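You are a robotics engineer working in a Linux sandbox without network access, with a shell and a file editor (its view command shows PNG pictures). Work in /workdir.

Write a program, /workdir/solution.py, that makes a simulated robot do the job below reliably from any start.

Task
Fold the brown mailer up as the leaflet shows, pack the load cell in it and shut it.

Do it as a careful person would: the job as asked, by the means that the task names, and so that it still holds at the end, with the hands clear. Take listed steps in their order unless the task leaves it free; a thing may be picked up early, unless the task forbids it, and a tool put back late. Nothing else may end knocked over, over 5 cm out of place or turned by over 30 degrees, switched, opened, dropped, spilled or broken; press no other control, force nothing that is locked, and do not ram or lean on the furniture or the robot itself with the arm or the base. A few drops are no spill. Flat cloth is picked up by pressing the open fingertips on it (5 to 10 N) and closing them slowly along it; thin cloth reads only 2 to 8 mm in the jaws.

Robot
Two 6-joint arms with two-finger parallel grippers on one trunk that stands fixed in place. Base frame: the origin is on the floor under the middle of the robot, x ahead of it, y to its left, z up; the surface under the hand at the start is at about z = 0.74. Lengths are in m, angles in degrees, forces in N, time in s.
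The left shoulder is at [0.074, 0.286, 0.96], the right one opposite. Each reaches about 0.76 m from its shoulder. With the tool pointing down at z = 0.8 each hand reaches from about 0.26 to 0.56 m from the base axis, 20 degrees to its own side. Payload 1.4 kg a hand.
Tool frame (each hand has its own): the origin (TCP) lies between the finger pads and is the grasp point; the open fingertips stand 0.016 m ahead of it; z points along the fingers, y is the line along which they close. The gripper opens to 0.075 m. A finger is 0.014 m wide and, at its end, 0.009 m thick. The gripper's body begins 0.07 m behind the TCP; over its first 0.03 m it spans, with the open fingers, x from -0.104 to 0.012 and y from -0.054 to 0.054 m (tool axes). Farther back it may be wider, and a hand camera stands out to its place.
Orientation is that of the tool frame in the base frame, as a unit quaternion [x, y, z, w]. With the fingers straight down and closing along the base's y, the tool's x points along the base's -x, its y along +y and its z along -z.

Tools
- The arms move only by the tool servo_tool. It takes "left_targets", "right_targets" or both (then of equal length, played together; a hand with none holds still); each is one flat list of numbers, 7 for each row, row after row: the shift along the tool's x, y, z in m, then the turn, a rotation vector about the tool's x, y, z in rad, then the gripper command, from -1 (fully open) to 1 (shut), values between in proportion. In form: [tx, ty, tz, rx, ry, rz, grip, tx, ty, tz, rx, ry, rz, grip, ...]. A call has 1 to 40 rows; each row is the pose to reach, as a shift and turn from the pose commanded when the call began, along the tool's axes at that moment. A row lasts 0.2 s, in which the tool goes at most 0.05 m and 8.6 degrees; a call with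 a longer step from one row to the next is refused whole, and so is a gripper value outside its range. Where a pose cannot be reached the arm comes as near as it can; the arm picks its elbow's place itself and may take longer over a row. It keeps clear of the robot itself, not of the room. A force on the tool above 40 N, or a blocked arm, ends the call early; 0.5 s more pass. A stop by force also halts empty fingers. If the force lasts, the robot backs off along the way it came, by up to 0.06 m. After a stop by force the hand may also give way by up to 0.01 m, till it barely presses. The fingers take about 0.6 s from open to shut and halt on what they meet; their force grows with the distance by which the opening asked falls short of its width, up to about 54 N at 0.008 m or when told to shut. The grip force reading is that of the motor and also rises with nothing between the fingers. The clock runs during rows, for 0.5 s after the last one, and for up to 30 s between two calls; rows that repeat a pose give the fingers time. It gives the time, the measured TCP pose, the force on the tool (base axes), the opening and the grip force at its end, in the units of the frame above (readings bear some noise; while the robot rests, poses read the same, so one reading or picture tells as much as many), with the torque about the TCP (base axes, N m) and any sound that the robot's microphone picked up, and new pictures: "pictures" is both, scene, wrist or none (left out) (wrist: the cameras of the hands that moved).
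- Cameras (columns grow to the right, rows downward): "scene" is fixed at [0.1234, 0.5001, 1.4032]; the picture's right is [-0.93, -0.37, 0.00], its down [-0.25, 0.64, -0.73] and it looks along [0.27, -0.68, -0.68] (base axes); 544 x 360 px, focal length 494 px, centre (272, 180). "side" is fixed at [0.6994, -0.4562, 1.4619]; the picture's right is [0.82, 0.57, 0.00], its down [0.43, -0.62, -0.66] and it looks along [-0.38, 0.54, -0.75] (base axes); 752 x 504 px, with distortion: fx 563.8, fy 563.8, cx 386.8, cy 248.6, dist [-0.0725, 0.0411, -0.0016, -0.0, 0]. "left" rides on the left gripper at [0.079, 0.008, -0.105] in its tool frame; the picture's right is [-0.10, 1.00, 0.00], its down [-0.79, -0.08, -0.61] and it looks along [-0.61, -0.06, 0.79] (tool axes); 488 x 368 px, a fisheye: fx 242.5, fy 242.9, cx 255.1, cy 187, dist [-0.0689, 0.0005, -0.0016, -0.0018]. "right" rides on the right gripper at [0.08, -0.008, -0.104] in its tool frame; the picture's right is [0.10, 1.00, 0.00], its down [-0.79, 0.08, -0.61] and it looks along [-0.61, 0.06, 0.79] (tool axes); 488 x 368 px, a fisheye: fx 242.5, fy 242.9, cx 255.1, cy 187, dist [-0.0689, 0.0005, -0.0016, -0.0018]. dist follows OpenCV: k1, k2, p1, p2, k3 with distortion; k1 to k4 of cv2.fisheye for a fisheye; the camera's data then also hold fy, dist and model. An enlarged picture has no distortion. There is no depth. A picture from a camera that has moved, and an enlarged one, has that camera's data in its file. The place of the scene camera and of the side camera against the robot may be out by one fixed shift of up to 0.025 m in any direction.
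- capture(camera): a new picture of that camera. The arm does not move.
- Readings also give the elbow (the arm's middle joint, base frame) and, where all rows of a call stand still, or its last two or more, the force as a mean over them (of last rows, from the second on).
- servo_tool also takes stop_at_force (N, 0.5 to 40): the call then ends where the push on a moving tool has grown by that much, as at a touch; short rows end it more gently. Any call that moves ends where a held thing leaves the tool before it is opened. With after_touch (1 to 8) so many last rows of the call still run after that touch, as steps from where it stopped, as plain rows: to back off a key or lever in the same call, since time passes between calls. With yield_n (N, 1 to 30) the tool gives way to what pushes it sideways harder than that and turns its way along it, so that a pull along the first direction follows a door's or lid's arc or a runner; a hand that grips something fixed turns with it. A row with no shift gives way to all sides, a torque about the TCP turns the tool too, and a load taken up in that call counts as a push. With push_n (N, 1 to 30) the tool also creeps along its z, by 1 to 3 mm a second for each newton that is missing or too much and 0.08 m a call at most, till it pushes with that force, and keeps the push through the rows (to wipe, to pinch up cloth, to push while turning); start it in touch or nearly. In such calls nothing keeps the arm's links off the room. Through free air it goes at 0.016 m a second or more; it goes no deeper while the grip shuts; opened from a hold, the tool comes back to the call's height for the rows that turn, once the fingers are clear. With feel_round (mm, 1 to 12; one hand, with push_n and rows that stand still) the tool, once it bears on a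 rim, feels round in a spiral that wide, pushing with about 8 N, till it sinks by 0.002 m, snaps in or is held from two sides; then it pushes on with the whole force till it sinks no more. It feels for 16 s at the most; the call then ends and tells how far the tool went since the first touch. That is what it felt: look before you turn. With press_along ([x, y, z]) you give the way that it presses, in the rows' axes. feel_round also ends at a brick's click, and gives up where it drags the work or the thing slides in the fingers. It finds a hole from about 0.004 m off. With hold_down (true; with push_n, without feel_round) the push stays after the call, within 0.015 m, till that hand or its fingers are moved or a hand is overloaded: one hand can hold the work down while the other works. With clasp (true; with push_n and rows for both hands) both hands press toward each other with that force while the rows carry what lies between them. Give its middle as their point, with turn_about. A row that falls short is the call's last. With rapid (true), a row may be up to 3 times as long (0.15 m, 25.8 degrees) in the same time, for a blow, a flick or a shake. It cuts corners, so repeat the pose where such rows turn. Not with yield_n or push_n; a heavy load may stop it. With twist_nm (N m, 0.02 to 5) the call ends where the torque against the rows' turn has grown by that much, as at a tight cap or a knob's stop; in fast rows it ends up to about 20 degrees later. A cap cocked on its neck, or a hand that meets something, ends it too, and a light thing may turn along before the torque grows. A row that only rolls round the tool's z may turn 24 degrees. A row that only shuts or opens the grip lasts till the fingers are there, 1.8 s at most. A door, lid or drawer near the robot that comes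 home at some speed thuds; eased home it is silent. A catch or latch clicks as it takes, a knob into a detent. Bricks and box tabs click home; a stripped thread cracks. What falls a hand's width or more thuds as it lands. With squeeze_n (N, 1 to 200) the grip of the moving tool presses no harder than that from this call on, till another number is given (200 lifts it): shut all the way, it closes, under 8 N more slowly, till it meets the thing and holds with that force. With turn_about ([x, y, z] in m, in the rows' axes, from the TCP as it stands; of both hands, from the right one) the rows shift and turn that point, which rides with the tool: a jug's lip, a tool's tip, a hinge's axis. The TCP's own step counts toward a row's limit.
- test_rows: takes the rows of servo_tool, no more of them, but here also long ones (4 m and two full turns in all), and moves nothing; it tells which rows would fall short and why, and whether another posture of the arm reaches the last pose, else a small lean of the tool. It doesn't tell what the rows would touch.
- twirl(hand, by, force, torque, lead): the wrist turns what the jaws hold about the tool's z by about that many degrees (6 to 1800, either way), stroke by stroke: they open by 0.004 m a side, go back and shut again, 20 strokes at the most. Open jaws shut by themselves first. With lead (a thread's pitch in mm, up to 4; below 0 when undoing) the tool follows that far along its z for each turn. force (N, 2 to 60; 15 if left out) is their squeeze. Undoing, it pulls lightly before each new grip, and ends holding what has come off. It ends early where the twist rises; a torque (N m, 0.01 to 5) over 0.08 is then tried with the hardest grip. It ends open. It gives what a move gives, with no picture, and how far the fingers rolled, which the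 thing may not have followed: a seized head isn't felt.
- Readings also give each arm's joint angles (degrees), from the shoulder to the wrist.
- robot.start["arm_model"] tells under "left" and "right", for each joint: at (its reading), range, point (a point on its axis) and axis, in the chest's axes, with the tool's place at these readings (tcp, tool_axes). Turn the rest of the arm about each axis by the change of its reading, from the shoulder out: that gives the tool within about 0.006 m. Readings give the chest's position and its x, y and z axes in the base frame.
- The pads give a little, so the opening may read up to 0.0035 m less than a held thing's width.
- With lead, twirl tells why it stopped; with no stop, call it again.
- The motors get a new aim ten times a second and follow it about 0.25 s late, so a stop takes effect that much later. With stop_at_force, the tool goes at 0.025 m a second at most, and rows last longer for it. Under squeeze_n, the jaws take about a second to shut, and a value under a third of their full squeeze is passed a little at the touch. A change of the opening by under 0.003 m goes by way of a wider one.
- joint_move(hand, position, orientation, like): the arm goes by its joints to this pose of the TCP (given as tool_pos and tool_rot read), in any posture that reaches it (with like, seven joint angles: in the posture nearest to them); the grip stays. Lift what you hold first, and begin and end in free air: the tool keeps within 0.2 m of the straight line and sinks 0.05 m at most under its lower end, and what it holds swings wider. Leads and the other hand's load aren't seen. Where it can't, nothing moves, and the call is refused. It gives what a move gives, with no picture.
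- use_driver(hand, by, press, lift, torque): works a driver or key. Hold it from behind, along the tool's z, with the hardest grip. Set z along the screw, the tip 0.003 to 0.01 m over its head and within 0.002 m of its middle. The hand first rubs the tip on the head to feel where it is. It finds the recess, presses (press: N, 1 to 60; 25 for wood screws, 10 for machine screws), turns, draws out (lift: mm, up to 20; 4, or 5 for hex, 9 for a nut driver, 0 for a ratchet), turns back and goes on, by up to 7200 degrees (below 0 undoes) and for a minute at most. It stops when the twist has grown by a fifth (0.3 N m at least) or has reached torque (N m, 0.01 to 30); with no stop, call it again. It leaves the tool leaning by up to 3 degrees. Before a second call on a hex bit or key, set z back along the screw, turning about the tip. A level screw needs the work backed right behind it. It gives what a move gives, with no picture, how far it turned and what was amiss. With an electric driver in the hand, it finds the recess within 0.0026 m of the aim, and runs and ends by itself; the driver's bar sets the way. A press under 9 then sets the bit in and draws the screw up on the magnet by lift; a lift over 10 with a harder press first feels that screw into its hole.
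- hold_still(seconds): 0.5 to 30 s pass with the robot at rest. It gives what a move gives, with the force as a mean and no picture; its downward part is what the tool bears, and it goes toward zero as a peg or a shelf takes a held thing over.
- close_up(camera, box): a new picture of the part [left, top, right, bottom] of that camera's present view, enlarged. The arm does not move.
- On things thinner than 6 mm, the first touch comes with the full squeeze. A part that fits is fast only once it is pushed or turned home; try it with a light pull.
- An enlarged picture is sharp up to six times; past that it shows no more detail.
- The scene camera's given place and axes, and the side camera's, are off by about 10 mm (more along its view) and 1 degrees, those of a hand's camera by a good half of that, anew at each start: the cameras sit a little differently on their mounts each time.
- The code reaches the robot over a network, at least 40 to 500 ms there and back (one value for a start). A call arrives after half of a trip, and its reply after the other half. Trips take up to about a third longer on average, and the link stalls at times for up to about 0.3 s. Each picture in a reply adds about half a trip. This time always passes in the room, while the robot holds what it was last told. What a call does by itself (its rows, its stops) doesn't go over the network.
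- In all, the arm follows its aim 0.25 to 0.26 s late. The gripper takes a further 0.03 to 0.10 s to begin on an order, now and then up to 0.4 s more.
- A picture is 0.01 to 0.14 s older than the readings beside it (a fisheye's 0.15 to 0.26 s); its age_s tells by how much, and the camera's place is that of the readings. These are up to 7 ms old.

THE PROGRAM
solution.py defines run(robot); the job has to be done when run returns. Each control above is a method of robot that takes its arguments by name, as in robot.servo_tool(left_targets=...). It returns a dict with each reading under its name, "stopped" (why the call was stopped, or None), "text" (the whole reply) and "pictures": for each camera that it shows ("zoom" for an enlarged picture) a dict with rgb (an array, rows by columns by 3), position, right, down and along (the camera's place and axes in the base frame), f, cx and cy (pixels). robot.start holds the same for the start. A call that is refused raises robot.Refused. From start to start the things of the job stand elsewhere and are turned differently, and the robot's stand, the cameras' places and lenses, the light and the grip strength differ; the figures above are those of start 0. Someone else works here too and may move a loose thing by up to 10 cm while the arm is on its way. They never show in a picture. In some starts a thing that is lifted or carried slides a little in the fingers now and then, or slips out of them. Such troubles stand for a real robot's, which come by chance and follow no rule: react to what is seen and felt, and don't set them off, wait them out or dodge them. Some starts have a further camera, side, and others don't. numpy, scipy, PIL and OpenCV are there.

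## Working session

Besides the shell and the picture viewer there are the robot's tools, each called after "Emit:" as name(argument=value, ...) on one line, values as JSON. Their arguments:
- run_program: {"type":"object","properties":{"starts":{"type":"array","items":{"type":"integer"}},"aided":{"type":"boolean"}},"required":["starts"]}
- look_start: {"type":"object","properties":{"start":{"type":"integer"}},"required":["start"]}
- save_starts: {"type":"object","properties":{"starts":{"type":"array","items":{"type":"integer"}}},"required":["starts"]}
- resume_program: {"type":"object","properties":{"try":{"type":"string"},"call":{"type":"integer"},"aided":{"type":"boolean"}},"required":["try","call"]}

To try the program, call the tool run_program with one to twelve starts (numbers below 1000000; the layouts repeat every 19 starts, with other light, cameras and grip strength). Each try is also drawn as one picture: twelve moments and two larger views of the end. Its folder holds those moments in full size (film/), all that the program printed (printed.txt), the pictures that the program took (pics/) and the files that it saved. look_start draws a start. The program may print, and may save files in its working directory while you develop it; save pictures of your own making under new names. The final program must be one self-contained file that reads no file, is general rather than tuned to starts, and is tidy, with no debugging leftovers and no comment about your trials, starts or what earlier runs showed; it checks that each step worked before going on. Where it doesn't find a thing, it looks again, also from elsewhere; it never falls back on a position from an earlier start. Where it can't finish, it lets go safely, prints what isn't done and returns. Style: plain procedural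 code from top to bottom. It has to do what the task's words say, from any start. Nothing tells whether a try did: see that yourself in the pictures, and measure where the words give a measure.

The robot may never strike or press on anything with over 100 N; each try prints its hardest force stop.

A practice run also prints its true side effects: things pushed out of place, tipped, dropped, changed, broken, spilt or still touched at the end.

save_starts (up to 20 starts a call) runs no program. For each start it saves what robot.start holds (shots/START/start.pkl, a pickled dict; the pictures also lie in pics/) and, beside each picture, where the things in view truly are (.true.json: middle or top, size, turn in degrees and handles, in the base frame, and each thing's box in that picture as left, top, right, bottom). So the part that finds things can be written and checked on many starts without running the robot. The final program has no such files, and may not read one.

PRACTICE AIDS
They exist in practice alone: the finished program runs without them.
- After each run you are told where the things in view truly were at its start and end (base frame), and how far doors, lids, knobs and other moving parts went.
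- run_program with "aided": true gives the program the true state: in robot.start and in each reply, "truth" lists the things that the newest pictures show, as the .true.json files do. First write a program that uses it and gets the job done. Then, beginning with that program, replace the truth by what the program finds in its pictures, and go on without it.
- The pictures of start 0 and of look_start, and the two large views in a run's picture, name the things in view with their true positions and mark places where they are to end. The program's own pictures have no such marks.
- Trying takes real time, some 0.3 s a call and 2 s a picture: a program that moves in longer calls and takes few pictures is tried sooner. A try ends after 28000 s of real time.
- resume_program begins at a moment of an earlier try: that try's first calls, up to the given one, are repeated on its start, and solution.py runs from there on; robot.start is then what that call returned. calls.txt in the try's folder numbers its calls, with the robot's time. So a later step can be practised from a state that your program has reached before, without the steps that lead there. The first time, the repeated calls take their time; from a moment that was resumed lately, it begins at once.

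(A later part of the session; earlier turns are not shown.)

```bash
cd /workdir && cat src/p3.py
```

```text
# ---------------------------------------------------------------- key poses

END = np.array([0, 0, 17.5])        # between the fingertips
X, Y, Z = np.eye(3)
FLOOR_PLAN = on_table(0, 0, 0)
NUDGES = [spin(2 * unit(np.array(axis))) for axis in product((-1, 0, 1), repeat=3)]
DETOURS = [(0, 0, 0), (0, 0, 35), (0, 40, 15), (-40, 0, 20), (0, 0, 80), (0, 80, 40), (-50, 50, 60)]
DECK = np.array([[0, 0, 860]]), np.array([[207, 410, 25]])      # the robot's own deck, as a box
DECK_EDGES = np.array(list(product([207], range(-410, 411, 20), (835, 885))))


def key(place, turn, point=END, gap=0, push=(0, 0, 0), frame=None):
    """A point of the tool at a place in the mailer's frame, with the hand's turn, its gap and its push."""
    return {'frame': S['mailer'] if frame is None else frame, 'place': np.array(place, float), 'turn': turn,
            'point': np.array(point, float), 'gap': gap, 'push': np.array(push, float)}


def key_at(tool, gap):
    return key((0, 0, 0), np.eye(3), (0, 0, 0), gap, frame=tool)


def vary(k, by=(0, 0, 0), **changes):
    return {**k, 'place': k['place'] + by, **changes}


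def eased(k, by=(0, 0, 0), **changes):
    return vary(k, by, push=np.zeros(3), **changes)


def backed(k, distance, up=0):
    return eased(k, up * Z - distance * k['turn'][:, 2])


def key_pose(k):
    return k['frame'] @ pose(k['place'] - k['turn'] @ k['point'], k['turn'])


def lean(camera, towards, by):
    """Fingers down and the camera at one azimuth; then the hand leant over towards another."""
    return rz(towards) @ ry(by) @ rz(camera - towards) @ rx(180)


def tip(turn, way, gap=0, finger=None):
    """The point of the fingertips that leads that way; with finger, of the finger on that side alone."""
    x, y, _ = np.tanh(8 * turn.T @ way)
    if finger is None:
        return np.array([7 * x, (gap / 2 + 7.5) * y, END[2]])
    return np.array([7 * x, np.sign(turn[:, 1] @ finger) * (gap / 2 + 3.75) + 3.75 * y, END[2]])


def on_panel(name, x, y, angles, off=0):
    """A point of the flat blank's underside, or that far off it, as it lies now; and the way it folds."""
    frame = panel_frames(angles)[name]
    return apply(frame, [x, y, -CARD / 2 - off]), frame[:3, 2]


def touch(name, x, y, angles, turn, off=0, force=0, gap=0, finger=None):
    place, way = on_panel(name, x, y, angles, off)
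    return key(place, turn, tip(turn, way, gap, finger), gap, force * way)


def fingertips(hand, point=END):
    return apply(inv(S['mailer']) @ tool_pose(hand), point)


def joints_for(hand, k):
    """The joint angles to ask for, so that the soft arm comes to this key and pushes as it says; and their margin."""
    q, margin = inverse(hand, key_pose(k))
    if k['push'].any():
        q = q + np.degrees(jacobian(hand, q, k['point']).T @ k['frame'][:3, :3] @ k['push'] / STIFFNESS)
    q = q - S['offsets'][hand]
    return q, min(margin + 3, inverse(hand, forward(hand, q))[1], (q - LIMITS[:, 0]).min(), (LIMITS[:, 1] - q).min())


def command(hand, k):
    """The pose to ask for at this key. At the edge of the arm's reach, the hand is turned as little as will do."""
    for _ in range(12):
        q, margin = joints_for(hand, k)
        if margin > 2:
            return forward(hand, q)
        k = max((vary(k, turn=turn @ k['turn']) for turn in NUDGES), key=lambda trial: joints_for(hand, trial)[1])
    raise Trouble(f'the {hand} hand cannot reach')


def leeway(hand, k):
    """The least room that the arm has at this key: to its limits, the deck, the table and what stands there."""
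    tool, area = key_pose(k), S['area']
    q, margin = joints_for(hand, k)
    if margin < -4:
        return 3 * margin
    corners = hand_corners(tool, k['gap'])
    every, body = corners.reshape(-1, 3), corners[10:].reshape(-1, 3)
    _, y, height = (body - TABLE * Z).T
    beyond_tape = np.maximum(height - 190, (height - (area['tape'] - 50 - y)) / 1.4)
    leaflet = area['far'] + 0.3 * (every[:, 2] - TABLE) - every[:, 0]
    deck = [min(box_distance(hand_corners(there, k['gap']).reshape(-1, 3), *DECK),
                box_distance(apply(inv(there), DECK_EDGES), *hand_boxes(k['gap'])))
            for there in (tool, forward(hand, q))]
    return min(3 * margin, *deck, height.min() + 5, beyond_tape.min() + 10, leaflet.min())


def between_arms(hand, tool, gap):
    """The distance from this arm, with its tool at this pose, to the other arm."""
    other = OTHER[hand]
    arms = [(tool, gap, arm_points(hand, tool)), (tool_pose(other), opening(other), arm_points(other, tool_pose(other)))]
    distances = [norm(arms[0][2][:, None] - arms[1][2], axis=2).min() - 2 * ARM_RADIUS]
    for (mine, my_gap, _), (theirs, their_gap, balls) in (arms, arms[::-1]):
        corners = hand_corners(theirs, their_gap).reshape(-1, 3)
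        distances += [box_distance(apply(inv(mine), corners), *hand_boxes(my_gap)),
                      box_distance(apply(inv(mine), balls), *hand_boxes(my_gap)) - ARM_RADIUS]
    return min(distances)


def room_by_card(k):
    places, _, owners = COARSE_RIM
    card = place_points(placed_panels(inv(key_pose(k)) @ S['mailer'], S['angles']), places, owners)
    return box_distance(card, *hand_boxes(k['gap']))


def room_beside(hand, k):
    """The distance from this key's arm to the other arm, and from its hand to the mailer."""
    return min(room_by_card(k), between_arms(hand, key_pose(k), k['gap']))


def room_for(hand, keys):
    return min(leeway(hand, k) for k in keys)


# ---------------------------------------------------------------- motion

def note(reply):
    S['reply'] = reply
    S['clicked'] |= 'click' in str(reply.get('heard'))
    return reply


def set_aim(hand, aim):
    """Go to this pose by the joints, which also settles what the commanded pose is after a stop."""
    try:
        note(S['robot'].joint_move(hand=hand, position=(aim[:3, 3] / 1000).tolist(),
                                   orientation=Rotation.from_matrix(aim[:3, :3]).as_quat().tolist()))
        S['aim'][hand] = aim
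        S['adrift'].discard(hand)
    except S['robot'].Refused:
        S['aim'][hand] = reading(hand)
        S['adrift'].add(hand)


def play(paths, **options):
    """Run a list of (pose, gap) rows for each hand named."""
    length = max(map(len, paths.values()))
    paths = {hand: rows + rows[-1:] * (length - len(rows)) for hand, rows in paths.items()}
    count, targets = min(length, 40), {}
    for hand, rows in paths.items():
        steps = [(inv(S['aim'][hand]) @ aim, gap) for aim, gap in rows[:count]]
        targets[hand + '_targets'] = [float(x) for step, gap in steps for x in (
            *step[:3, 3] / 1000, *np.radians(spin_of(step[:3, :3])), np.clip(1 - gap / 37.5, -1, 1))]
    try:
        reply = note(S['robot'].servo_tool(pictures='none', **targets, **options))
    except S['robot'].Refused as refusal:
        raise Trouble(f'a move was refused: {refusal}')
    stop = reply['stopped']
    if stop and 'left the tool' not in stop:        # card that gives way in the jaws is told as a lost hold
        for hand in HANDS:
            S['gap'][hand] = opening(hand)
            set_aim(hand, reading(hand))
        raise Trouble(stop)
    done = int(stop.split('row ')[1].split()[0]) if stop else count
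    for hand, rows in paths.items():
        S['aim'][hand], S['gap'][hand] = rows[done - 1]
    for hand in HANDS:
        if stop or any(name.startswith(hand) and 'out of reach' in name for name in reply):
            set_aim(hand, S['aim'][hand])
    done -= bool(stop)
    if done < length:
        return play({hand: rows[done:] for hand, rows in paths.items()}, **options)
    return reply


def straight_rows(hand, keys, step=30, turn=7, hold=0):
    rows, start, gap = [], S['aim'][hand], S['gap'][hand]
    for k in keys:
        goal = command(hand, k)
        shift, swing = goal[:3, 3] - start[:3, 3], spin_of(start[:3, :3].T @ goal[:3, :3])
        count = max(1, int(np.ceil(max(norm(shift) / step, norm(swing) / turn))))
        rows += [(pose(start[:3, 3] + u * shift, start[:3, :3] @ spin(u * swing)), gap + u * (k['gap'] - gap))
                 for u in np.arange(1, count + 1) / count]
        start, gap = goal, k['gap']
    return rows + rows[-1:] * hold


def move(hand, *keys, step=30, turn=7, hold=0, **options):
    return play({hand: straight_rows(hand, keys, step, turn, hold)}, **options)


def move_both(keys, step=30, turn=7, hold=0, **options):
    return play({hand: straight_rows(hand, [k], step, turn, hold) for hand, k in keys.items()}, **options)


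def travel(hand, k, hold=1, **options):
    """Through free air, with all joints turning evenly; the path is raised or bowed out where it lacks room."""
    start, goal = S['aim'][hand], command(hand, k)
    a, b = inverse(hand, start)[0], inverse(hand, goal)[0]

    def along(u, detour):
        here = forward(hand, a + u * (b - a)) if u < 1 else goal.copy()
        here[2, 3] = max(here[2, 3], start[2, 3] + u * (goal[2, 3] - start[2, 3]))
        here[:3, 3] += min(1, 1.5 * sin(180 * u)) * np.array(detour) * [1, -SIDE[hand], 1]
        return here

    def room(detour):
        keys = [key_at(corrected(hand, along(u, detour)), max(k['gap'], S['gap'][hand]))
                for u in np.linspace(0.1, 0.9, 9)]
        return min(12, *[min(room_beside(hand, there), 2 * leeway(hand, there) - 6) for there in keys])

    detour = DETOURS[0]
    if S['mailer'] is not None and room(detour) < 12:
        detour = max(DETOURS, key=lambda detour: room(detour) - norm(detour) / 30)
    rows, last = [], start
    for u in np.linspace(0, 1, 201):
        here = along(u, detour)
        change = inv(last) @ here
        if u == 1 or norm(change[:3, 3]) > 36 or np.trace(change[:3, :3]) < 1 + 2 * cos(6.5):
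            rows.append((here, k['gap']))
            last = here
    play({hand: rows + rows[-1:] * hold}, **options)
    if hand in S['adrift']:
        set_aim(hand, goal)


def wait(seconds):
    note(S['robot'].hold_still(seconds=seconds))


def park_key(hand):
    return key((280, -360 * SIDE[hand], 250), lean(180, 0, 0), END, 75, frame=FLOOR_PLAN)


def park(hand):
    travel(hand, park_key(hand), 0, squeeze_n=200)


def pinch_shut(hand, k, what, squeeze=45):
    """Close the fingers at this key and make sure that one sheet of card is between them."""
    move(hand, eased(k, gap=0), hold=1, squeeze_n=squeeze)
    if not 0.7 < opening(hand) < 4.5:
        raise Trouble(f'the {hand} hand missed the {what}')


def stand_back():
    """Open the fingers a little, draw them out along their own length and take both hands away."""
    S['holds'].clear()
    for hand in HANDS:
        try:
            k = key_at(tool_pose(hand), min(opening(hand) + 20, 75))
            if k['frame'][2, 3] < TABLE + 190:
                move(hand, k, hold=2, squeeze_n=200)
                out = backed(k, 60)
                move(hand, out, step=15)
                move(hand, vary(out, k['frame'][2, :3] * 60))
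            park(hand)
        except Trouble:
            set_aim(hand, key_pose(park_key(hand)))


# ---------------------------------------------------------------- looking

def towards_shoulder(hand, place):
    return azimuth(shoulder(hand)[:2] - place[:2])


def sight_keys(hand, target, options, least=25):
    """Of these (camera, towards, by, distance), those from which the hand can look at a place on the table."""
    home = towards_shoulder(hand, target)
    for camera, towards, by, distance in options:
        point = S['mounts'][hand][:3, 3] + distance * np.array([-sin(22), 0, cos(22)])
        k = key(target - TABLE * Z, lean(home + camera, home + towards, by), point, 75, frame=FLOOR_PLAN)
        if leeway(hand, k) > least and (S['mailer'] is None or room_beside(hand, k) > 35):
            yield k


def glance(hand):
    return make_view(hand, S['robot'].capture(camera=hand)['pictures'][hand])


def snapshot(hand, k):
    travel(hand, k, 2, squeeze_n=200)
    return glance(hand)


def expect(spread, **angles):
    """Note the angles that creases should now have, and how far off they may be."""
    S['angles'].update(angles)
    S['unsure'].update(dict.fromkeys(angles, spread))


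def suspect(*states):
    """Note other states, as crease angles, in which the mailer may be found."""
    S['maybe'] = states


def fit_mailer(view, slack):
    """The share of the silhouette that agrees, the pose and the crease angles that suit this view best."""
    loose = ('front', 'back', 'lid', 'flap', 'outerL', 'outerR', 'wingL', 'wingR')
    spreads = {**{name: 5 for name in loose if S['angles'][name]}, **S['unsure']}
    fits = [rough_fit(view, S['mailer'], {**S['angles'], **state}, spreads, slack) for state in ({}, *S['maybe'])]
    _, frame, angles = max(fits, key=lambda fit: fit[0])
    frame, angles, share = fine_fit(view, frame, angles, list(spreads))
    return share, on_table(*planar(frame)), angles


def look(hand, slack=10):
    """Measure the mailer's pose and its doubtful creases with this hand's camera; in doubt, from elsewhere too."""
    s, seen, fits = SIDE[hand], [], []
    target = apply(S['mailer'], [0, 10, 35 if S['angles']['back'] > 30 else 0])
    options = [(s * camera, s * towards, by, distance) for distance in (280, 330, 390)
               for camera, towards in ((40, 10), (10, 10), (40, 40), (-30, -10), (-70, 0), (80, 0))
               for by in (12, 25, 0, 40)]
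    for k in sight_keys(hand, target, options):
        if all(norm(key_pose(k)[:3, 3] - place) > 45 for place in seen):
            seen.append(key_pose(k)[:3, 3])
            view = snapshot(hand, k)
            fits.append((*fit_mailer(view, slack), view))
            if fits[-1][0] < 0.6:
                fits.append((*fit_mailer(view, 40), view))
            if fits[-1][0] > 0.86 - 0.06 * len(seen) or len(seen) == 3:
                break
    share, frame, angles, view = max(fits, key=lambda fit: fit[0], default=(0, None, None, None))
    if share < 0.6:
        raise Trouble('the mailer cannot be made out')
    S.update(mailer=frame, angles=angles, unsure={}, maybe=())
    return view


def survey():
    """Raise the hands, and find the blank and the free part of the table."""
    for hand in HANDS:
        k = key_at(reading(hand), 75)
        move(hand, backed(k, max(TABLE + 250 - k['frame'][2, 3], 0)))
        park(hand)
        set_aim(hand, S['aim'][hand])
    for inwards, by in ((60, 0), (170, 10), (120, 25)):
        views = [snapshot(hand, vary(park_key(hand), (3 * by, SIDE[hand] * inwards, 0), turn=lean(180, 180, by)))
                 for hand in HANDS]
        frame, share = max((find_blank([view]) for view in views), key=lambda found: found[1])
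        area = find_work_area(views)
        if share > 0.55 and area:
            S.update(mailer=frame, area=area)
            return
    raise Trouble('the blank is not in sight')


def spread_out(hand, keys, count):
    """So many of these keys, as unlike in the arm's joints as can be, in an order that keeps moves short."""
    joints = np.array([inverse(hand, key_pose(k))[0] for k in keys]) * [2, 2, 2, 1, 1, 0.6]
    chosen = [0]
    while len(chosen) < min(count, len(keys)):
        chosen.append(norm(joints[:, None] - joints[chosen], axis=2).min(1).argmax())
    return [keys[i] for i in sorted(chosen, key=lambda i: joints[i, 5])]


def find_fingertip(grey, guess):
    left, top = np.round(guess).astype(int) - [30, 32]
    window = cv2.resize(grey[top:top + 80, left:left + 60], None, fx=4, fy=4, interpolation=cv2.INTER_CUBIC)
    threshold = (np.percentile(window[-40:], 15) + np.percentile(window[:100], 40)) / 2
    _, labels, stats, _ = cv2.connectedComponentsWithStats(np.uint8(window < threshold))
    rows, columns = np.nonzero(labels == 1 + stats[1:, cv2.CC_STAT_AREA].argmax())
    return np.array([columns[rows < rows.min() + 6].mean() + 0.5, rows.min() + 0.5]) / 4 - 0.5 + [left, top]


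def solve_calibration(sightings):
    """Joint offsets and camera mounts with which all views agree on one blank that lies on the table."""
    open_tips = np.array([[5, -38.5, 16], [5, 38.5, 16]])
    lenses, tips = {view['hand']: view['lens'] for view, _ in sightings}, {}
    for hand in HANDS:
        grey = np.median([view['grey'] for view, _ in sightings if view['hand'] == hand], 0)
        guesses = project(lenses[hand], apply(inv(S['stated mounts'][hand]), open_tips))
        tips[hand] = np.array([find_fingertip(grey, guess) for guess in guesses])
    spread = np.array([30, 30, 6] + ([2] * 6 + [6, 6, 9] + [0.6] * 3) * 2)

    def unpack(v):
        parts = dict(zip(HANDS, v[3:].reshape(2, 12)))
        return (S['mailer'] @ pose([v[0], v[1], 0], rz(v[2])), {hand: parts[hand][:6] for hand in HANDS},
                {hand: S['stated mounts'][hand] @ twist(parts[hand][6:]) for hand in HANDS})

    def residuals(v):
        frame, offsets, mounts = unpack(v)
        errors = []
        for view, seen in sightings:
            tool = forward(view['hand'], view['joints'] + offsets[view['hand']])
            error, end = tool @ mounts[view['hand']] @ seen @ inv(frame), apply(tool, END)
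            errors += [*(apply(error, end) - end), *spin_of(error[:3, :3]) * 4]
        for hand in HANDS:
            errors += list(3 * (project(lenses[hand], apply(inv(mounts[hand]), open_tips)) - tips[hand]).ravel())
        return np.r_[errors, 0.7 * v / spread]

    result = least_squares(residuals, np.zeros(27), loss='soft_l1', f_scale=1.5, x_scale=spread)
    return *unpack(result.x), abs(result.fun[:6 * len(sightings)]).max()


def calibrate():
    """Use the flat blank as a target, to learn how far joints and cameras are from what they read."""
    options = [(towards + camera, towards, by, distance) for distance, camera, towards, by in
               product((260, 320), (0, -50, 50), (0, -45, 45), (10, -5, 25, 40))]
    sightings = []
    for hand, count in (('left', 6), ('right', 6), ('left', 1)):
        park(OTHER[hand])
        keys = list(sight_keys(hand, apply(S['mailer'], [0, 35, 0]), options))
        for k in spread_out(hand, keys, count) if keys else []:
            view = snapshot(hand, k)
            frame, _, share = fine_fit(view, find_blank([view])[0], {}, [], level=False)
            if share > 0.75:
                sightings.append((view, inv(camera_pose(view)) @ frame))
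                S['mailer'] = on_table(*planar(frame))
    views = [view for view, _ in sightings]
    if any(sum(view['hand'] == hand for view in views) < 4 for hand in HANDS):
        raise Trouble('too few good views of the blank')
    frame, offsets, mounts, worst = solve_calibration(sightings)
    if worst > 8:
        raise Trouble('the views of the blank do not agree')
    S.update(mailer=frame, offsets=offsets, mounts=mounts)
    S['area'] = find_work_area(views) or S['area']
    S['cell'] = find_disc(views, cell_ground(), CELL_HEIGHT)[0]


def cell_ground():
    area, xs, ys = S['area'], GRID[:, 0, 0], GRID[0, :, 1]
    return GRID[(xs > area['near'] - 30) & (xs < area['far'] + 20)][:, (ys > area['tape'] - 190) & (ys < area['left'] + 30)]


def cell_seen_near(view, place, within, floor=0, least=0.5):
    """Whether this view shows the cell's top so near to a place; a clear view brings the cell's place up to date."""
    reach = within + 42
    grid = place + np.mgrid[-reach:reach + 1, -reach:reach + 1].transpose(1, 2, 0)
    spot, score = find_disc([view], grid, floor + CELL_HEIGHT)
    found = score > least and norm(spot - place) < within
    if found and score > 0.55:
        S['cell'] = spot
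    return found


def look_for_cell(hand):
    """Find the cell's top from close by; if it is not where it was, search the table and look again."""
    options = [(camera, 0, by, distance) for distance in (230, 290, 350) for by in (0, 12, 25, 40)
               for camera in (45, -45, 0, 90, -90)]
    middle = np.array([(S['area']['near'] + S['area']['far']) / 2, S['area']['tape'] + 60])
    for overview in (False, False, True, False):
        place = middle if overview else S['cell']
        k = next(sight_keys(hand, np.r_[place, TABLE + CELL_HEIGHT], options[40:] if overview else options), None)
        if k:
            view = snapshot(hand, k)
            if cell_seen_near(view, place, 25):
                return
            S['cell'] = find_disc([view], cell_ground(), CELL_HEIGHT)[0]
    raise Trouble('the load cell is not in sight')
```

```bash
cd /workdir && cat src/p1.py src/harness.py mk.py
```

```text
"""Fold a flat mailer (FEFCO 0427) as its leaflet shows, pack the load cell in it and shut it.

Lengths are in mm, angles in degrees, forces in N. The mailer's own frame lies under the middle of its
base, with x to its right, y towards the lid and z up. The hand cameras find the mailer and the angles of
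its creases by fitting a model of it to their pictures; the same fit checks each fold.
"""
from functools import lru_cache
from itertools import product

import cv2
import numpy as np
from numpy.linalg import inv, norm
from scipy.optimize import least_squares
from scipy.spatial.transform import Rotation

HANDS = ('left', 'right')
OTHER = {'left': 'right', 'right': 'left'}
SIDE = {'left': -1, 'right': 1}     # the side of the mailer that a hand works on
TAG = {'left': 'L', 'right': 'R'}
TABLE = 740
CARD = 2.8
CELL_RADIUS, CELL_HEIGHT, CELL_WEIGHT = 26, 36, 4

S = {}                              # all that the program knows of the robot and the room


class Trouble(Exception):
    """A step did not go as meant."""


# ---------------------------------------------------------------- geometry

def cos(a):
    return np.cos(np.radians(a))


def sin(a):
    return np.sin(np.radians(a))


def rx(a):
    c, s = cos(a), sin(a)
    return np.array([[1, 0, 0], [0, c, -s], [0, s, c]])


def ry(a):
    c, s = cos(a), sin(a)
    return np.array([[c, 0, s], [0, 1, 0], [-s, 0, c]])


def rz(a):
    c, s = cos(a), sin(a)
    return np.array([[c, -s, 0], [s, c, 0], [0, 0, 1]])


def spin(vector):
    return cv2.Rodrigues(np.radians(np.array(vector, float)))[0]


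def spin_of(turn):
    return np.degrees(Rotation.from_matrix(turn).as_rotvec())


def pose(place, turn=np.eye(3)):
    matrix = np.eye(4)
    matrix[:3, :3], matrix[:3, 3] = turn, place
    return matrix


def twist(v):
    return pose(v[:3], spin(v[3:6]))


def apply(matrix, points):
    return np.asarray(points) @ matrix[:3, :3].T + matrix[:3, 3]


def on_table(x, y, yaw):
    return pose([x, y, TABLE], rz(yaw))


def azimuth(v):
    return np.degrees(np.arctan2(v[1], v[0]))


def planar(frame):
    return np.array([frame[0, 3], frame[1, 3], azimuth(frame[:3, 0])])


def wrap(a):
    return (a + 180) % 360 - 180


def unit(v):
    return v / (norm(v, axis=-1, keepdims=True) + 1e-9)


# ---------------------------------------------------------------- the arms

LIMITS = np.array([[-148, 173], [-88, 118], [2, 175], [-88, 88], [2, 178], [-118, 118]], float)
STIFFNESS = np.array([80, 80, 80, 10, 10, 10]) * 1000.0     # N mm a radian
LINKS = np.array([[0, 0, 264], [-60, 0, 245], [0, 0, 74]])
WRIST_TO_TOOL = np.array([44.1, 0, 166.3])
ARM_RADIUS = 42


def shoulder(hand):
    return np.array([60, -300 * SIDE[hand], 960])


def forward(hand, q):
    """The tool's pose at these joint angles."""
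    s = SIDE[hand]
    turn = rz(s * q[0])
    place = shoulder(hand) + turn @ [20, 0, 0]
    for angle, link in zip(q[1:4], LINKS):
        turn = turn @ ry(angle)
        place = place + turn @ link
    turn = turn @ rx(s * (q[4] - 90)) @ rz(s * q[5])
    return pose(place + turn @ WRIST_TO_TOOL, turn)


def inverse(hand, tool):
    """The joint angles for this pose of the tool, and how far they stay from the arm's limits."""
    s = SIDE[hand]
    wrist = tool[:3, 3] - tool[:3, :3] @ WRIST_TO_TOOL - shoulder(hand)
    heading = azimuth(wrist)
    turn = rz(-heading) @ tool[:3, :3]
    pitch = azimuth([turn[2, 2], turn[0, 2]]) % 360
    roll = -np.degrees(np.arcsin(np.clip(turn[1, 2], -1, 1)))
    rest = rx(-roll) @ ry(-pitch) @ turn
    out = np.hypot(*wrist[:2]) - 20 - LINKS[2, 2] * sin(pitch)
    up = wrist[2] - LINKS[2, 2] * cos(pitch)
    upper, fore = norm(LINKS[:2], axis=1)
    stretch = (out ** 2 + up ** 2 - upper ** 2 - fore ** 2) / (2 * upper * fore)
    bend = np.degrees(np.arccos(np.clip(stretch, -1, 1)))
    lift = azimuth([up, out]) - azimuth([upper + fore * cos(bend), fore * sin(bend)])
    elbow = bend + azimuth([LINKS[1, 2], -LINKS[1, 0]])
    q = np.array([s * heading, lift, elbow, pitch - lift - elbow, 90 + s * roll, s * azimuth(rest[:, 0])])
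    return q, min((q - LIMITS[:, 0]).min(), (LIMITS[:, 1] - q).min(), (0.985 - stretch) * 200)


def jacobian(hand, q, point):
    here = apply(forward(hand, q), point)
    moved = [apply(forward(hand, q + 0.01 * step), point) for step in np.eye(6)]
    return (np.array(moved) - here).T / np.radians(0.01)


@lru_cache
def hand_boxes(gap):
    """The hand as boxes in the tool's frame (middles and half sizes): fingers, body, wrist and camera."""
    slices = ((-7, 4, 17, 7.5), (-20, -8, 4, 8.5), (-34, -20, -8, 11), (-52, -32, -20, 15),
              (-78, -44, -32, 20), (-104, -64, -44, 23))
    boxes = [(x, 8, *sorted([s * gap / 2, s * (gap / 2 + thick)]), z0, z1)
             for x, z0, z1, thick in slices for s in (-1, 1)]
    boxes += [(-104, 12, -54, 54, -86, -64), (-98, -14, -29, 29, -112, -86), (-73, -15, -29, 29, -240, -112),
              (-15, 80, -12, 12, -122, -110), (72, 104, -22, 22, -131, -99)]
    boxes = np.reshape(boxes, (-1, 3, 2))
    return boxes.mean(2), np.ptp(boxes, axis=2) / 2


def arm_points(hand, tool):
    """Middles of balls that make up the forearm and the wrist."""
    q = inverse(hand, tool)[0]
    turn = rz(SIDE[hand] * q[0])
    joints = [shoulder(hand) + turn @ [20, 0, 0]]
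    for angle, link in zip(q[1:4], LINKS):
        turn = turn @ ry(angle)
        joints.append(joints[-1] + turn @ link)
    return np.array([*np.linspace(joints[1], joints[2], 7), joints[3] + turn @ [-65, 0, 0],
                     joints[3] + turn @ [-50, 0, -45]])


def hand_corners(tool, gap):
    middles, halves = hand_boxes(gap)
    return apply(tool, middles[:, None] + halves[:, None] * np.array(list(product((-1, 1), repeat=3))))


def box_distance(points, middles, halves):
    outside = abs(points[:, None] - middles) - halves
    return (norm(np.maximum(outside, 0), axis=2) + np.minimum(outside.max(2), 0)).min()


def reading(hand):
    reply = S['reply']
    return pose(np.array(reply[hand + '_tool_pos']) * 1000,
                Rotation.from_quat(reply[hand + '_tool_rot']).as_matrix())


def corrected(hand, tool):
    """Where the tool truly is when it reads so, by the calibrated joint offsets."""
    return forward(hand, inverse(hand, tool)[0] + S['offsets'][hand])


def tool_pose(hand):
    return corrected(hand, reading(hand))


def opening(hand):
    return S['reply'][hand + '_opening'] * 1000


# ---------------------------------------------------------------- the mailer

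def mirror(outline):
    return [(-x, y) for x, y in outline[::-1]]


def lay_out_panels():
    """Each panel of the flat blank: its parent, a point and the axis of its crease, and its outline."""
    middle = {
        'base': (None, 0, 1, [(73.2, -44), (73.2, 44)]),
        'front': ('base', -44, -1, [(0.1, -81.5), (5.4, -83), (9.4, -86.9), (10.9, -92.4), (70.2, -92.4),
                                    (70.2, -44)]),
        'back': ('base', 44, 1, [(70.2, 44), (70.2, 93.2)]),
        'lid': ('back', 93.2, 1, [(62.3, 93.2), (62.3, 177.6)]),
        'flap': ('lid', 177.6, 1, [(57.2, 177.6), (57.2, 199), (55.6, 207), (51, 213.8), (44.3, 218.4),
                                   (36.2, 220)])}
    paired = {
        'outer': ('base', 73.2, [(73.2, -44), (79, -45.4), (122.3, -45.4), (122.3, 45.4), (79, 45.4),
                                 (73.2, 44)]),
        'top': ('outer', 122.3, [(122.3, -41.2), (129.2, -41.2), (129.2, 41.2), (122.3, 41.2)]),
        'inner': ('top', 129.2, [(129.2, -41.2), (175.7, -38.4), (175.7, -10), (178.7, -8), (178.7, 8),
                                 (175.7, 10), (175.7, 38.4), (129.2, 41.2)]),
        'frontear': ('front', 70.2, [(70.2, -90.2), (84.5, -89.5), (109.6, -75), (109.6, -50.5), (106, -47),
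                                     (70.2, -47)]),
        'backear': ('back', 70.2, [(70.2, 47), (106, 47), (109.6, 50.5), (109.6, 75.5), (84.5, 90),
                                   (70.2, 90.8)]),
        'wing': ('lid', 62.3, [(62.3, 95.8), (69, 97), (76, 101), (83, 107), (89.5, 113.5), (96, 122),
                               (101.8, 131.5), (101.8, 157), (62.3, 170.5)])}
    panels = {name: (parent, np.array([0, y, 0]), np.array([way, 0, 0]), np.array(half + mirror(half)))
              for name, (parent, y, way, half) in middle.items()}
    for (name, (parent, x, outline)), hand in product(paired.items(), HANDS):
        s, tag = SIDE[hand], TAG[hand]
        panels[name + tag] = (parent if parent in middle else parent + tag, np.array([s * x, 0, 0]),
                              np.array([0, -s, 0]), np.array(outline if s > 0 else mirror(outline)))
    return panels


def rim_points(spacing):
    """Points all along the panels' outlines: place, the step along the outline there, and the panel."""
    places, steps, owners = [], [], []
    for index, (_, _, _, outline) in enumerate(PANELS.values()):
        outline = np.c_[outline, np.zeros(len(outline))]
        for a, b in zip(outline, np.roll(outline, -1, 0)):
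            count = max(1, int(norm(b - a) / spacing))
            places += [a + (b - a) * (i + 0.5) / count for i in range(count)]
            steps += [(b - a) / count] * count
            owners += [index] * count
    return np.array(places), np.array(steps), np.array(owners)


PANELS = lay_out_panels()
FINE_RIM, COARSE_RIM = rim_points(4), rim_points(10)
STENCIL_ORIGIN = np.array([200, 150])
STENCILS = np.array([cv2.fillPoly(np.zeros((800, 800), np.uint8),
                                  [np.int32((outline + STENCIL_ORIGIN) * 16)], 1, shift=3)
                     for _, _, _, outline in PANELS.values()])


def panel_frames(angles):
    """For each panel, the pose that takes it from the flat blank to its place at these crease angles."""
    frames = {'base': pose([0, 0, CARD / 2])}
    for name, (parent, point, axis, _) in PANELS.items():
        if parent:
            turn = spin(axis * angles.get(name, 0))
            frames[name] = frames[parent] @ pose(point - turn @ point, turn)
    return frames


def placed_panels(frame, angles):
    return frame @ np.array(list(panel_frames(angles).values()))


def place_points(frames, points, owners):
    return np.einsum('nij,nj->ni', frames[owners, :3, :3], points) + frames[owners, :3, 3]


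def first_hit(frames, points, faces):
    """Where rays from the origin first meet card; 1 is at the given points, infinity is nowhere."""
    back = inv(frames)
    eye, rays = back[:, :3, 3], points @ back[:, :3, :3].transpose(0, 2, 1)
    nearest = np.full(len(points), np.inf)
    for face in faces:
        along = (face - eye[:, 2:]) / np.where(abs(rays[..., 2]) < 1e-6, 1e-6, rays[..., 2])
        spot = np.clip((eye[:, None, :2] + along[..., None] * rays[..., :2] + STENCIL_ORIGIN) * 2 + 0.5, 0, 799)
        column, row = spot.astype(int).transpose(2, 0, 1)
        met = (STENCILS[np.arange(len(frames))[:, None], row, column] > 0) & (along > 0)
        nearest = np.minimum(nearest, np.where(met, along, np.inf).min(0))
    return nearest




# ================================================================ development harness
import pickle, base64, copy, traceback, time, os
np.set_printoptions(suppress=True, linewidth=200, precision=1)
STATE = None
UNTIL = None
BUDGET = 190
TRACE = []
CAM = 'scene'
TXT = open('out.txt', 'a')
LOG, MARKS, LOOKS, TRUTH, N = [], {}, [], {}, [-1]
def say(*a): TXT.write(' '.join(map(str, a)) + '\n'); TXT.flush()
def print_(*a): say('>>', N[0], *a)
def tang():
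    out = {}
    for n, t in TRUTH.items():
        if 'now' in t and n.startswith('brown'):
            w = n.split()[2:]; s = {'left': 'L', 'right': 'R'}.get(w[0], ''); k = ' '.join(w[1:] if s else w)
            out[{'front wall': 'front', 'back wall': 'back', 'lid': 'lid', 'tuck flap': 'flap', 'outer wall': 'outer', 'wall top': 'top', 'inner wall': 'inner', 'front ear': 'frontear', 'back ear': 'backear', 'lid wing': 'wing'}[k] + s] = t['now']
    return out
def tpose():
    t = TRUTH.get('brown mailer')
    return None if t is None else np.array([t['centre'][0] * 1000, t['centre'][1] * 1000, t['yaw']])
def small(r):
    r = {k: v for k, v in r.items() if k not in ('arm_model', 'text')}
    r['pictures'] = {c: {**p, 'rgb': cv2.imencode('.png', p['rgb'])[1].tobytes()} for c, p in (r.get('pictures') or {}).items()}
    return r
def state(): return copy.deepcopy({k: (v if k != 'reply' else {a: b for a, b in v.items() if a not in ('pictures', 'arm_model')}) for k, v in S.items() if k != 'robot'})
class Spy:
    def __init__(s, robot): s.r = robot; s.Refused = robot.Refused; s.start = robot.start
    def __getattr__(s, name):
        def call(**k):
            stack = [f.name for f in traceback.extract_stack()[:-1] if f.name not in ('play', 'move', 'run', 'attempt', 'travel', 'move_both', '<module>', '<lambda>', 'look_', 'wrapped') and f.filename == __file__ ][-3:]
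            try: r = getattr(s.r, name)(**k)
            except s.Refused as e: say('   refused', name, stack, e); raise
            N[0] += 1
            if MARKS and N[0] - MARKS[max(MARKS)][1] > BUDGET: raise RuntimeError('budget')
            if r.get('truth'): TRUTH.clear()
            for t in r.get('truth') or []: TRUTH[t['name']] = t
            LOG.append((N[0], stack, small(r), dict(S['aim']), {k: S.get(k) for k in ('mailer', 'offsets')}))
            for a, b in r.items():
                if not a.startswith(('left_', 'right_', 'chest', 'text', 'clock', 'truth', 'pictures', 'stopped in', 'stops so')) and b and 'joints allow' not in a or 'leant' in a:
                    say('  !', N[0], stack[-1:], a[:60], str(b)[:110])
            return r
        return call
def draw(view, rgb, frame, angles):
    im = (255 * (rgb[..., ::-1] / 255.) ** .75).astype(np.uint8).copy()
    F = placed_panels(inv(camera_pose(view)) @ frame, angles); P = place_points(F, FINE_RIM[0], FINE_RIM[2])
    for u in project(view['lens'], P[first_hit(F, P, [0]) > .97]) * 16: cv2.circle(im, tuple(np.int32(u).tolist()), 10, (0, 0, 255), -1, cv2.LINE_AA, 4)
    return im
_look, _fine, _cell, _cal = look, fine_fit, look_for_cell, solve_calibration
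SHARE = []
_mv = make_view
def make_view(hand, picture): return {**_mv(hand, picture), 'rgb': picture['rgb']}
def fine_fit(*a, **k):
    out = _fine(*a, **k); SHARE.append(out[2]); return out
def look(hand, slack=10):
    before = state(); SHARE.clear(); n0 = N[0]
    try: view = _look(hand, slack)
    finally: LOOKS.append((n0 + 1, hand, slack, before, copy.deepcopy(TRUTH)))
    T, t = tang(), tpose(); A = S['angles']
    d = '' if t is None else planar(S['mailer']) - t
    if t is not None: d[2] = wrap(d[2])
    names = [n for n in A if n in before['unsure'] or abs(A[n] - T.get(n, A[n])) > 14 or n in ('front', 'back') and A[n]]
    say(f'  {N[0]} look {hand[0]}', np.round(planar(S['mailer'])).astype(int), d, ' '.join(f"{n}={A[n]:.0f}/{T.get(n, -99):.0f}" for n in names), 'q', *['%.2f' % s for s in SHARE])
    cv2.imwrite(f'look{N[0]:03d}.jpg', draw(view, view['rgb'], S['mailer'], A))
    return view
def look_for_cell(*a, **k):
    _cell(*a, **k)
_near, _disc = cell_seen_near, find_disc
DISC = [0]
def find_disc(*a):
    out = _disc(*a); DISC[0] = out; return out
def cell_seen_near(view, place, *a, **k):
    ok = _near(view, place, *a, **k); t = TRUTH.get('load cell')
    say(f'  {N[0]} disc', ok, DISC[0][0] - place, '%.2f' % DISC[0][1], '' if t is None else DISC[0][0] - np.array(t['centre'][:2]) * 1000); return ok
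def solve_calibration(s):
    out = _cal(s); say('  cal', len(s), 'worst %.1f' % out[3], *out[1].values(), 'q', min(SHARE)); return out
_play = play
def play(paths, *a, **k):
    st = [f for f in traceback.extract_stack() if f.filename == __file__]
    out = _play(paths, *a, **k)
    names = [f.name for f in st]
    hit = [f for f in st if f.name in TRACE or f.lineno in TRACE]
    if hit and names.count('play') == 1 and 'travel' not in names and 'look' not in names:
        TRUTH.clear(); r = S['robot'].capture(camera=CAM); t = TRUTH.get('brown mailer', {})
        cv2.imwrite(f'tr{N[0]:03d}.jpg', r['pictures'][CAM]['rgb'][..., ::-1])
        say(f'    {N[0]} {hit[-1].name}:{hit[-1].lineno}', *[f'{h[0]}{np.round(fingertips(h)).astype(int)} g{opening(h):.1f}' for h in paths], '|', *[f'{n}={v:.0f}' for n, v in tang().items() if abs(v) > 2], '|', np.int32(np.array(t.get('centre', [0])) * 1000), t.get('yaw'), t.get('tilt'))
    return out
TRIES = 3
def attempt(name, step, _a=attempt):
    if TRIES > 1: return _a(name, step)
    try: step(); return True
    except Trouble as e: say('>>', N[0], e)
def run(robot):
    global print
    print = print_
    os.makedirs('.', exist_ok=True)
    spy = Spy(robot); first = 0
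    if STATE and robot.start['clock'] > 0:
        st, N[0], first, T = min(pickle.loads(base64.b64decode(STATE)), key=lambda m: abs(m[0]['reply']['clock'] - robot.start['clock'])); S.update({'clicked': False, 'maybe': (), 'adrift': set(), **st}); S['robot'] = spy; TRUTH.update(T)
    else:
        for t in robot.start.get('truth') or []: TRUTH[t['name']] = t
        begin(spy); LOG.append((-1, [], small(robot.start), dict(S['aim']))); N[0] = 0
    try:
        for index, (name, step) in list(enumerate(STEPS))[first:]:
            MARKS[index] = (state(), N[0], index, copy.deepcopy(TRUTH))
            if index == UNTIL: break
            say('==', index, name, 'call', N[0], 't', S['reply']['clock'], {k: int(v) for k, v in S['area'].items()} if index == 2 else '')
            if not attempt(name, step): say('FAILED', index); break
        else: stand_back(); say('DONE t', S['reply']['clock'])
    except Exception:
        say('CRASH', '\n'.join(l for l in traceback.format_exc().split('\n')[-7:]))
    finally:
        pickle.dump(LOG, open('log.pkl', 'wb')); pickle.dump(MARKS, open('marks.pkl', 'wb')); pickle.dump(LOOKS, open('looks.pkl', 'wb'))
# mk.py [clean] [until=N] [from=RUN:STEP] [extra=file]
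import sys,pickle,base64,glob
s=''.join(open(f'/workdir/src/p{i}.py').read() for i in (1,2,3,4));a=dict((x.split('=')+[1])[:2] for x in sys.argv[1:])
if 'clean' not in a:
    s+=open('/workdir/src/harness.py').read()
    if 'until' in a: s=s.replace('UNTIL = None','UNTIL = '+a['until'])
    if 'trace' in a: s=s.replace('TRACE = []','TRACE = %r'%a['trace'].split(','))
    if 'budget' in a: s=s.replace('BUDGET = 190','BUDGET = '+a['budget'])
    if 'once' in a: s=s.replace('TRIES = 3','TRIES = 1')
    if 'cam' in a: s=s.replace("CAM = 'scene'",'CAM = %r'%a['cam'])
    if 'from' in a:
        M=[]
        for f in a['from'].split(','):
            r,k=f.split(':');d=glob.glob('/workdir/runs/%03d_start%s'%(int(r.split('.')[0]),(r.split('.')+['*'])[1]))[0];m=pickle.load(open(d+'/marks.pkl','rb'))[int(k)];M.append(m);print('resume',d.split('/')[-1],'call',m[1])
        s=s.replace('STATE = None','STATE = %r'%base64.b64encode(pickle.dumps(M)).decode())
    if 'extra' in a: s+=open(a['extra']).read()
compile(s,'solution.py','exec');open('/workdir/solution.py','w').write(s)
```

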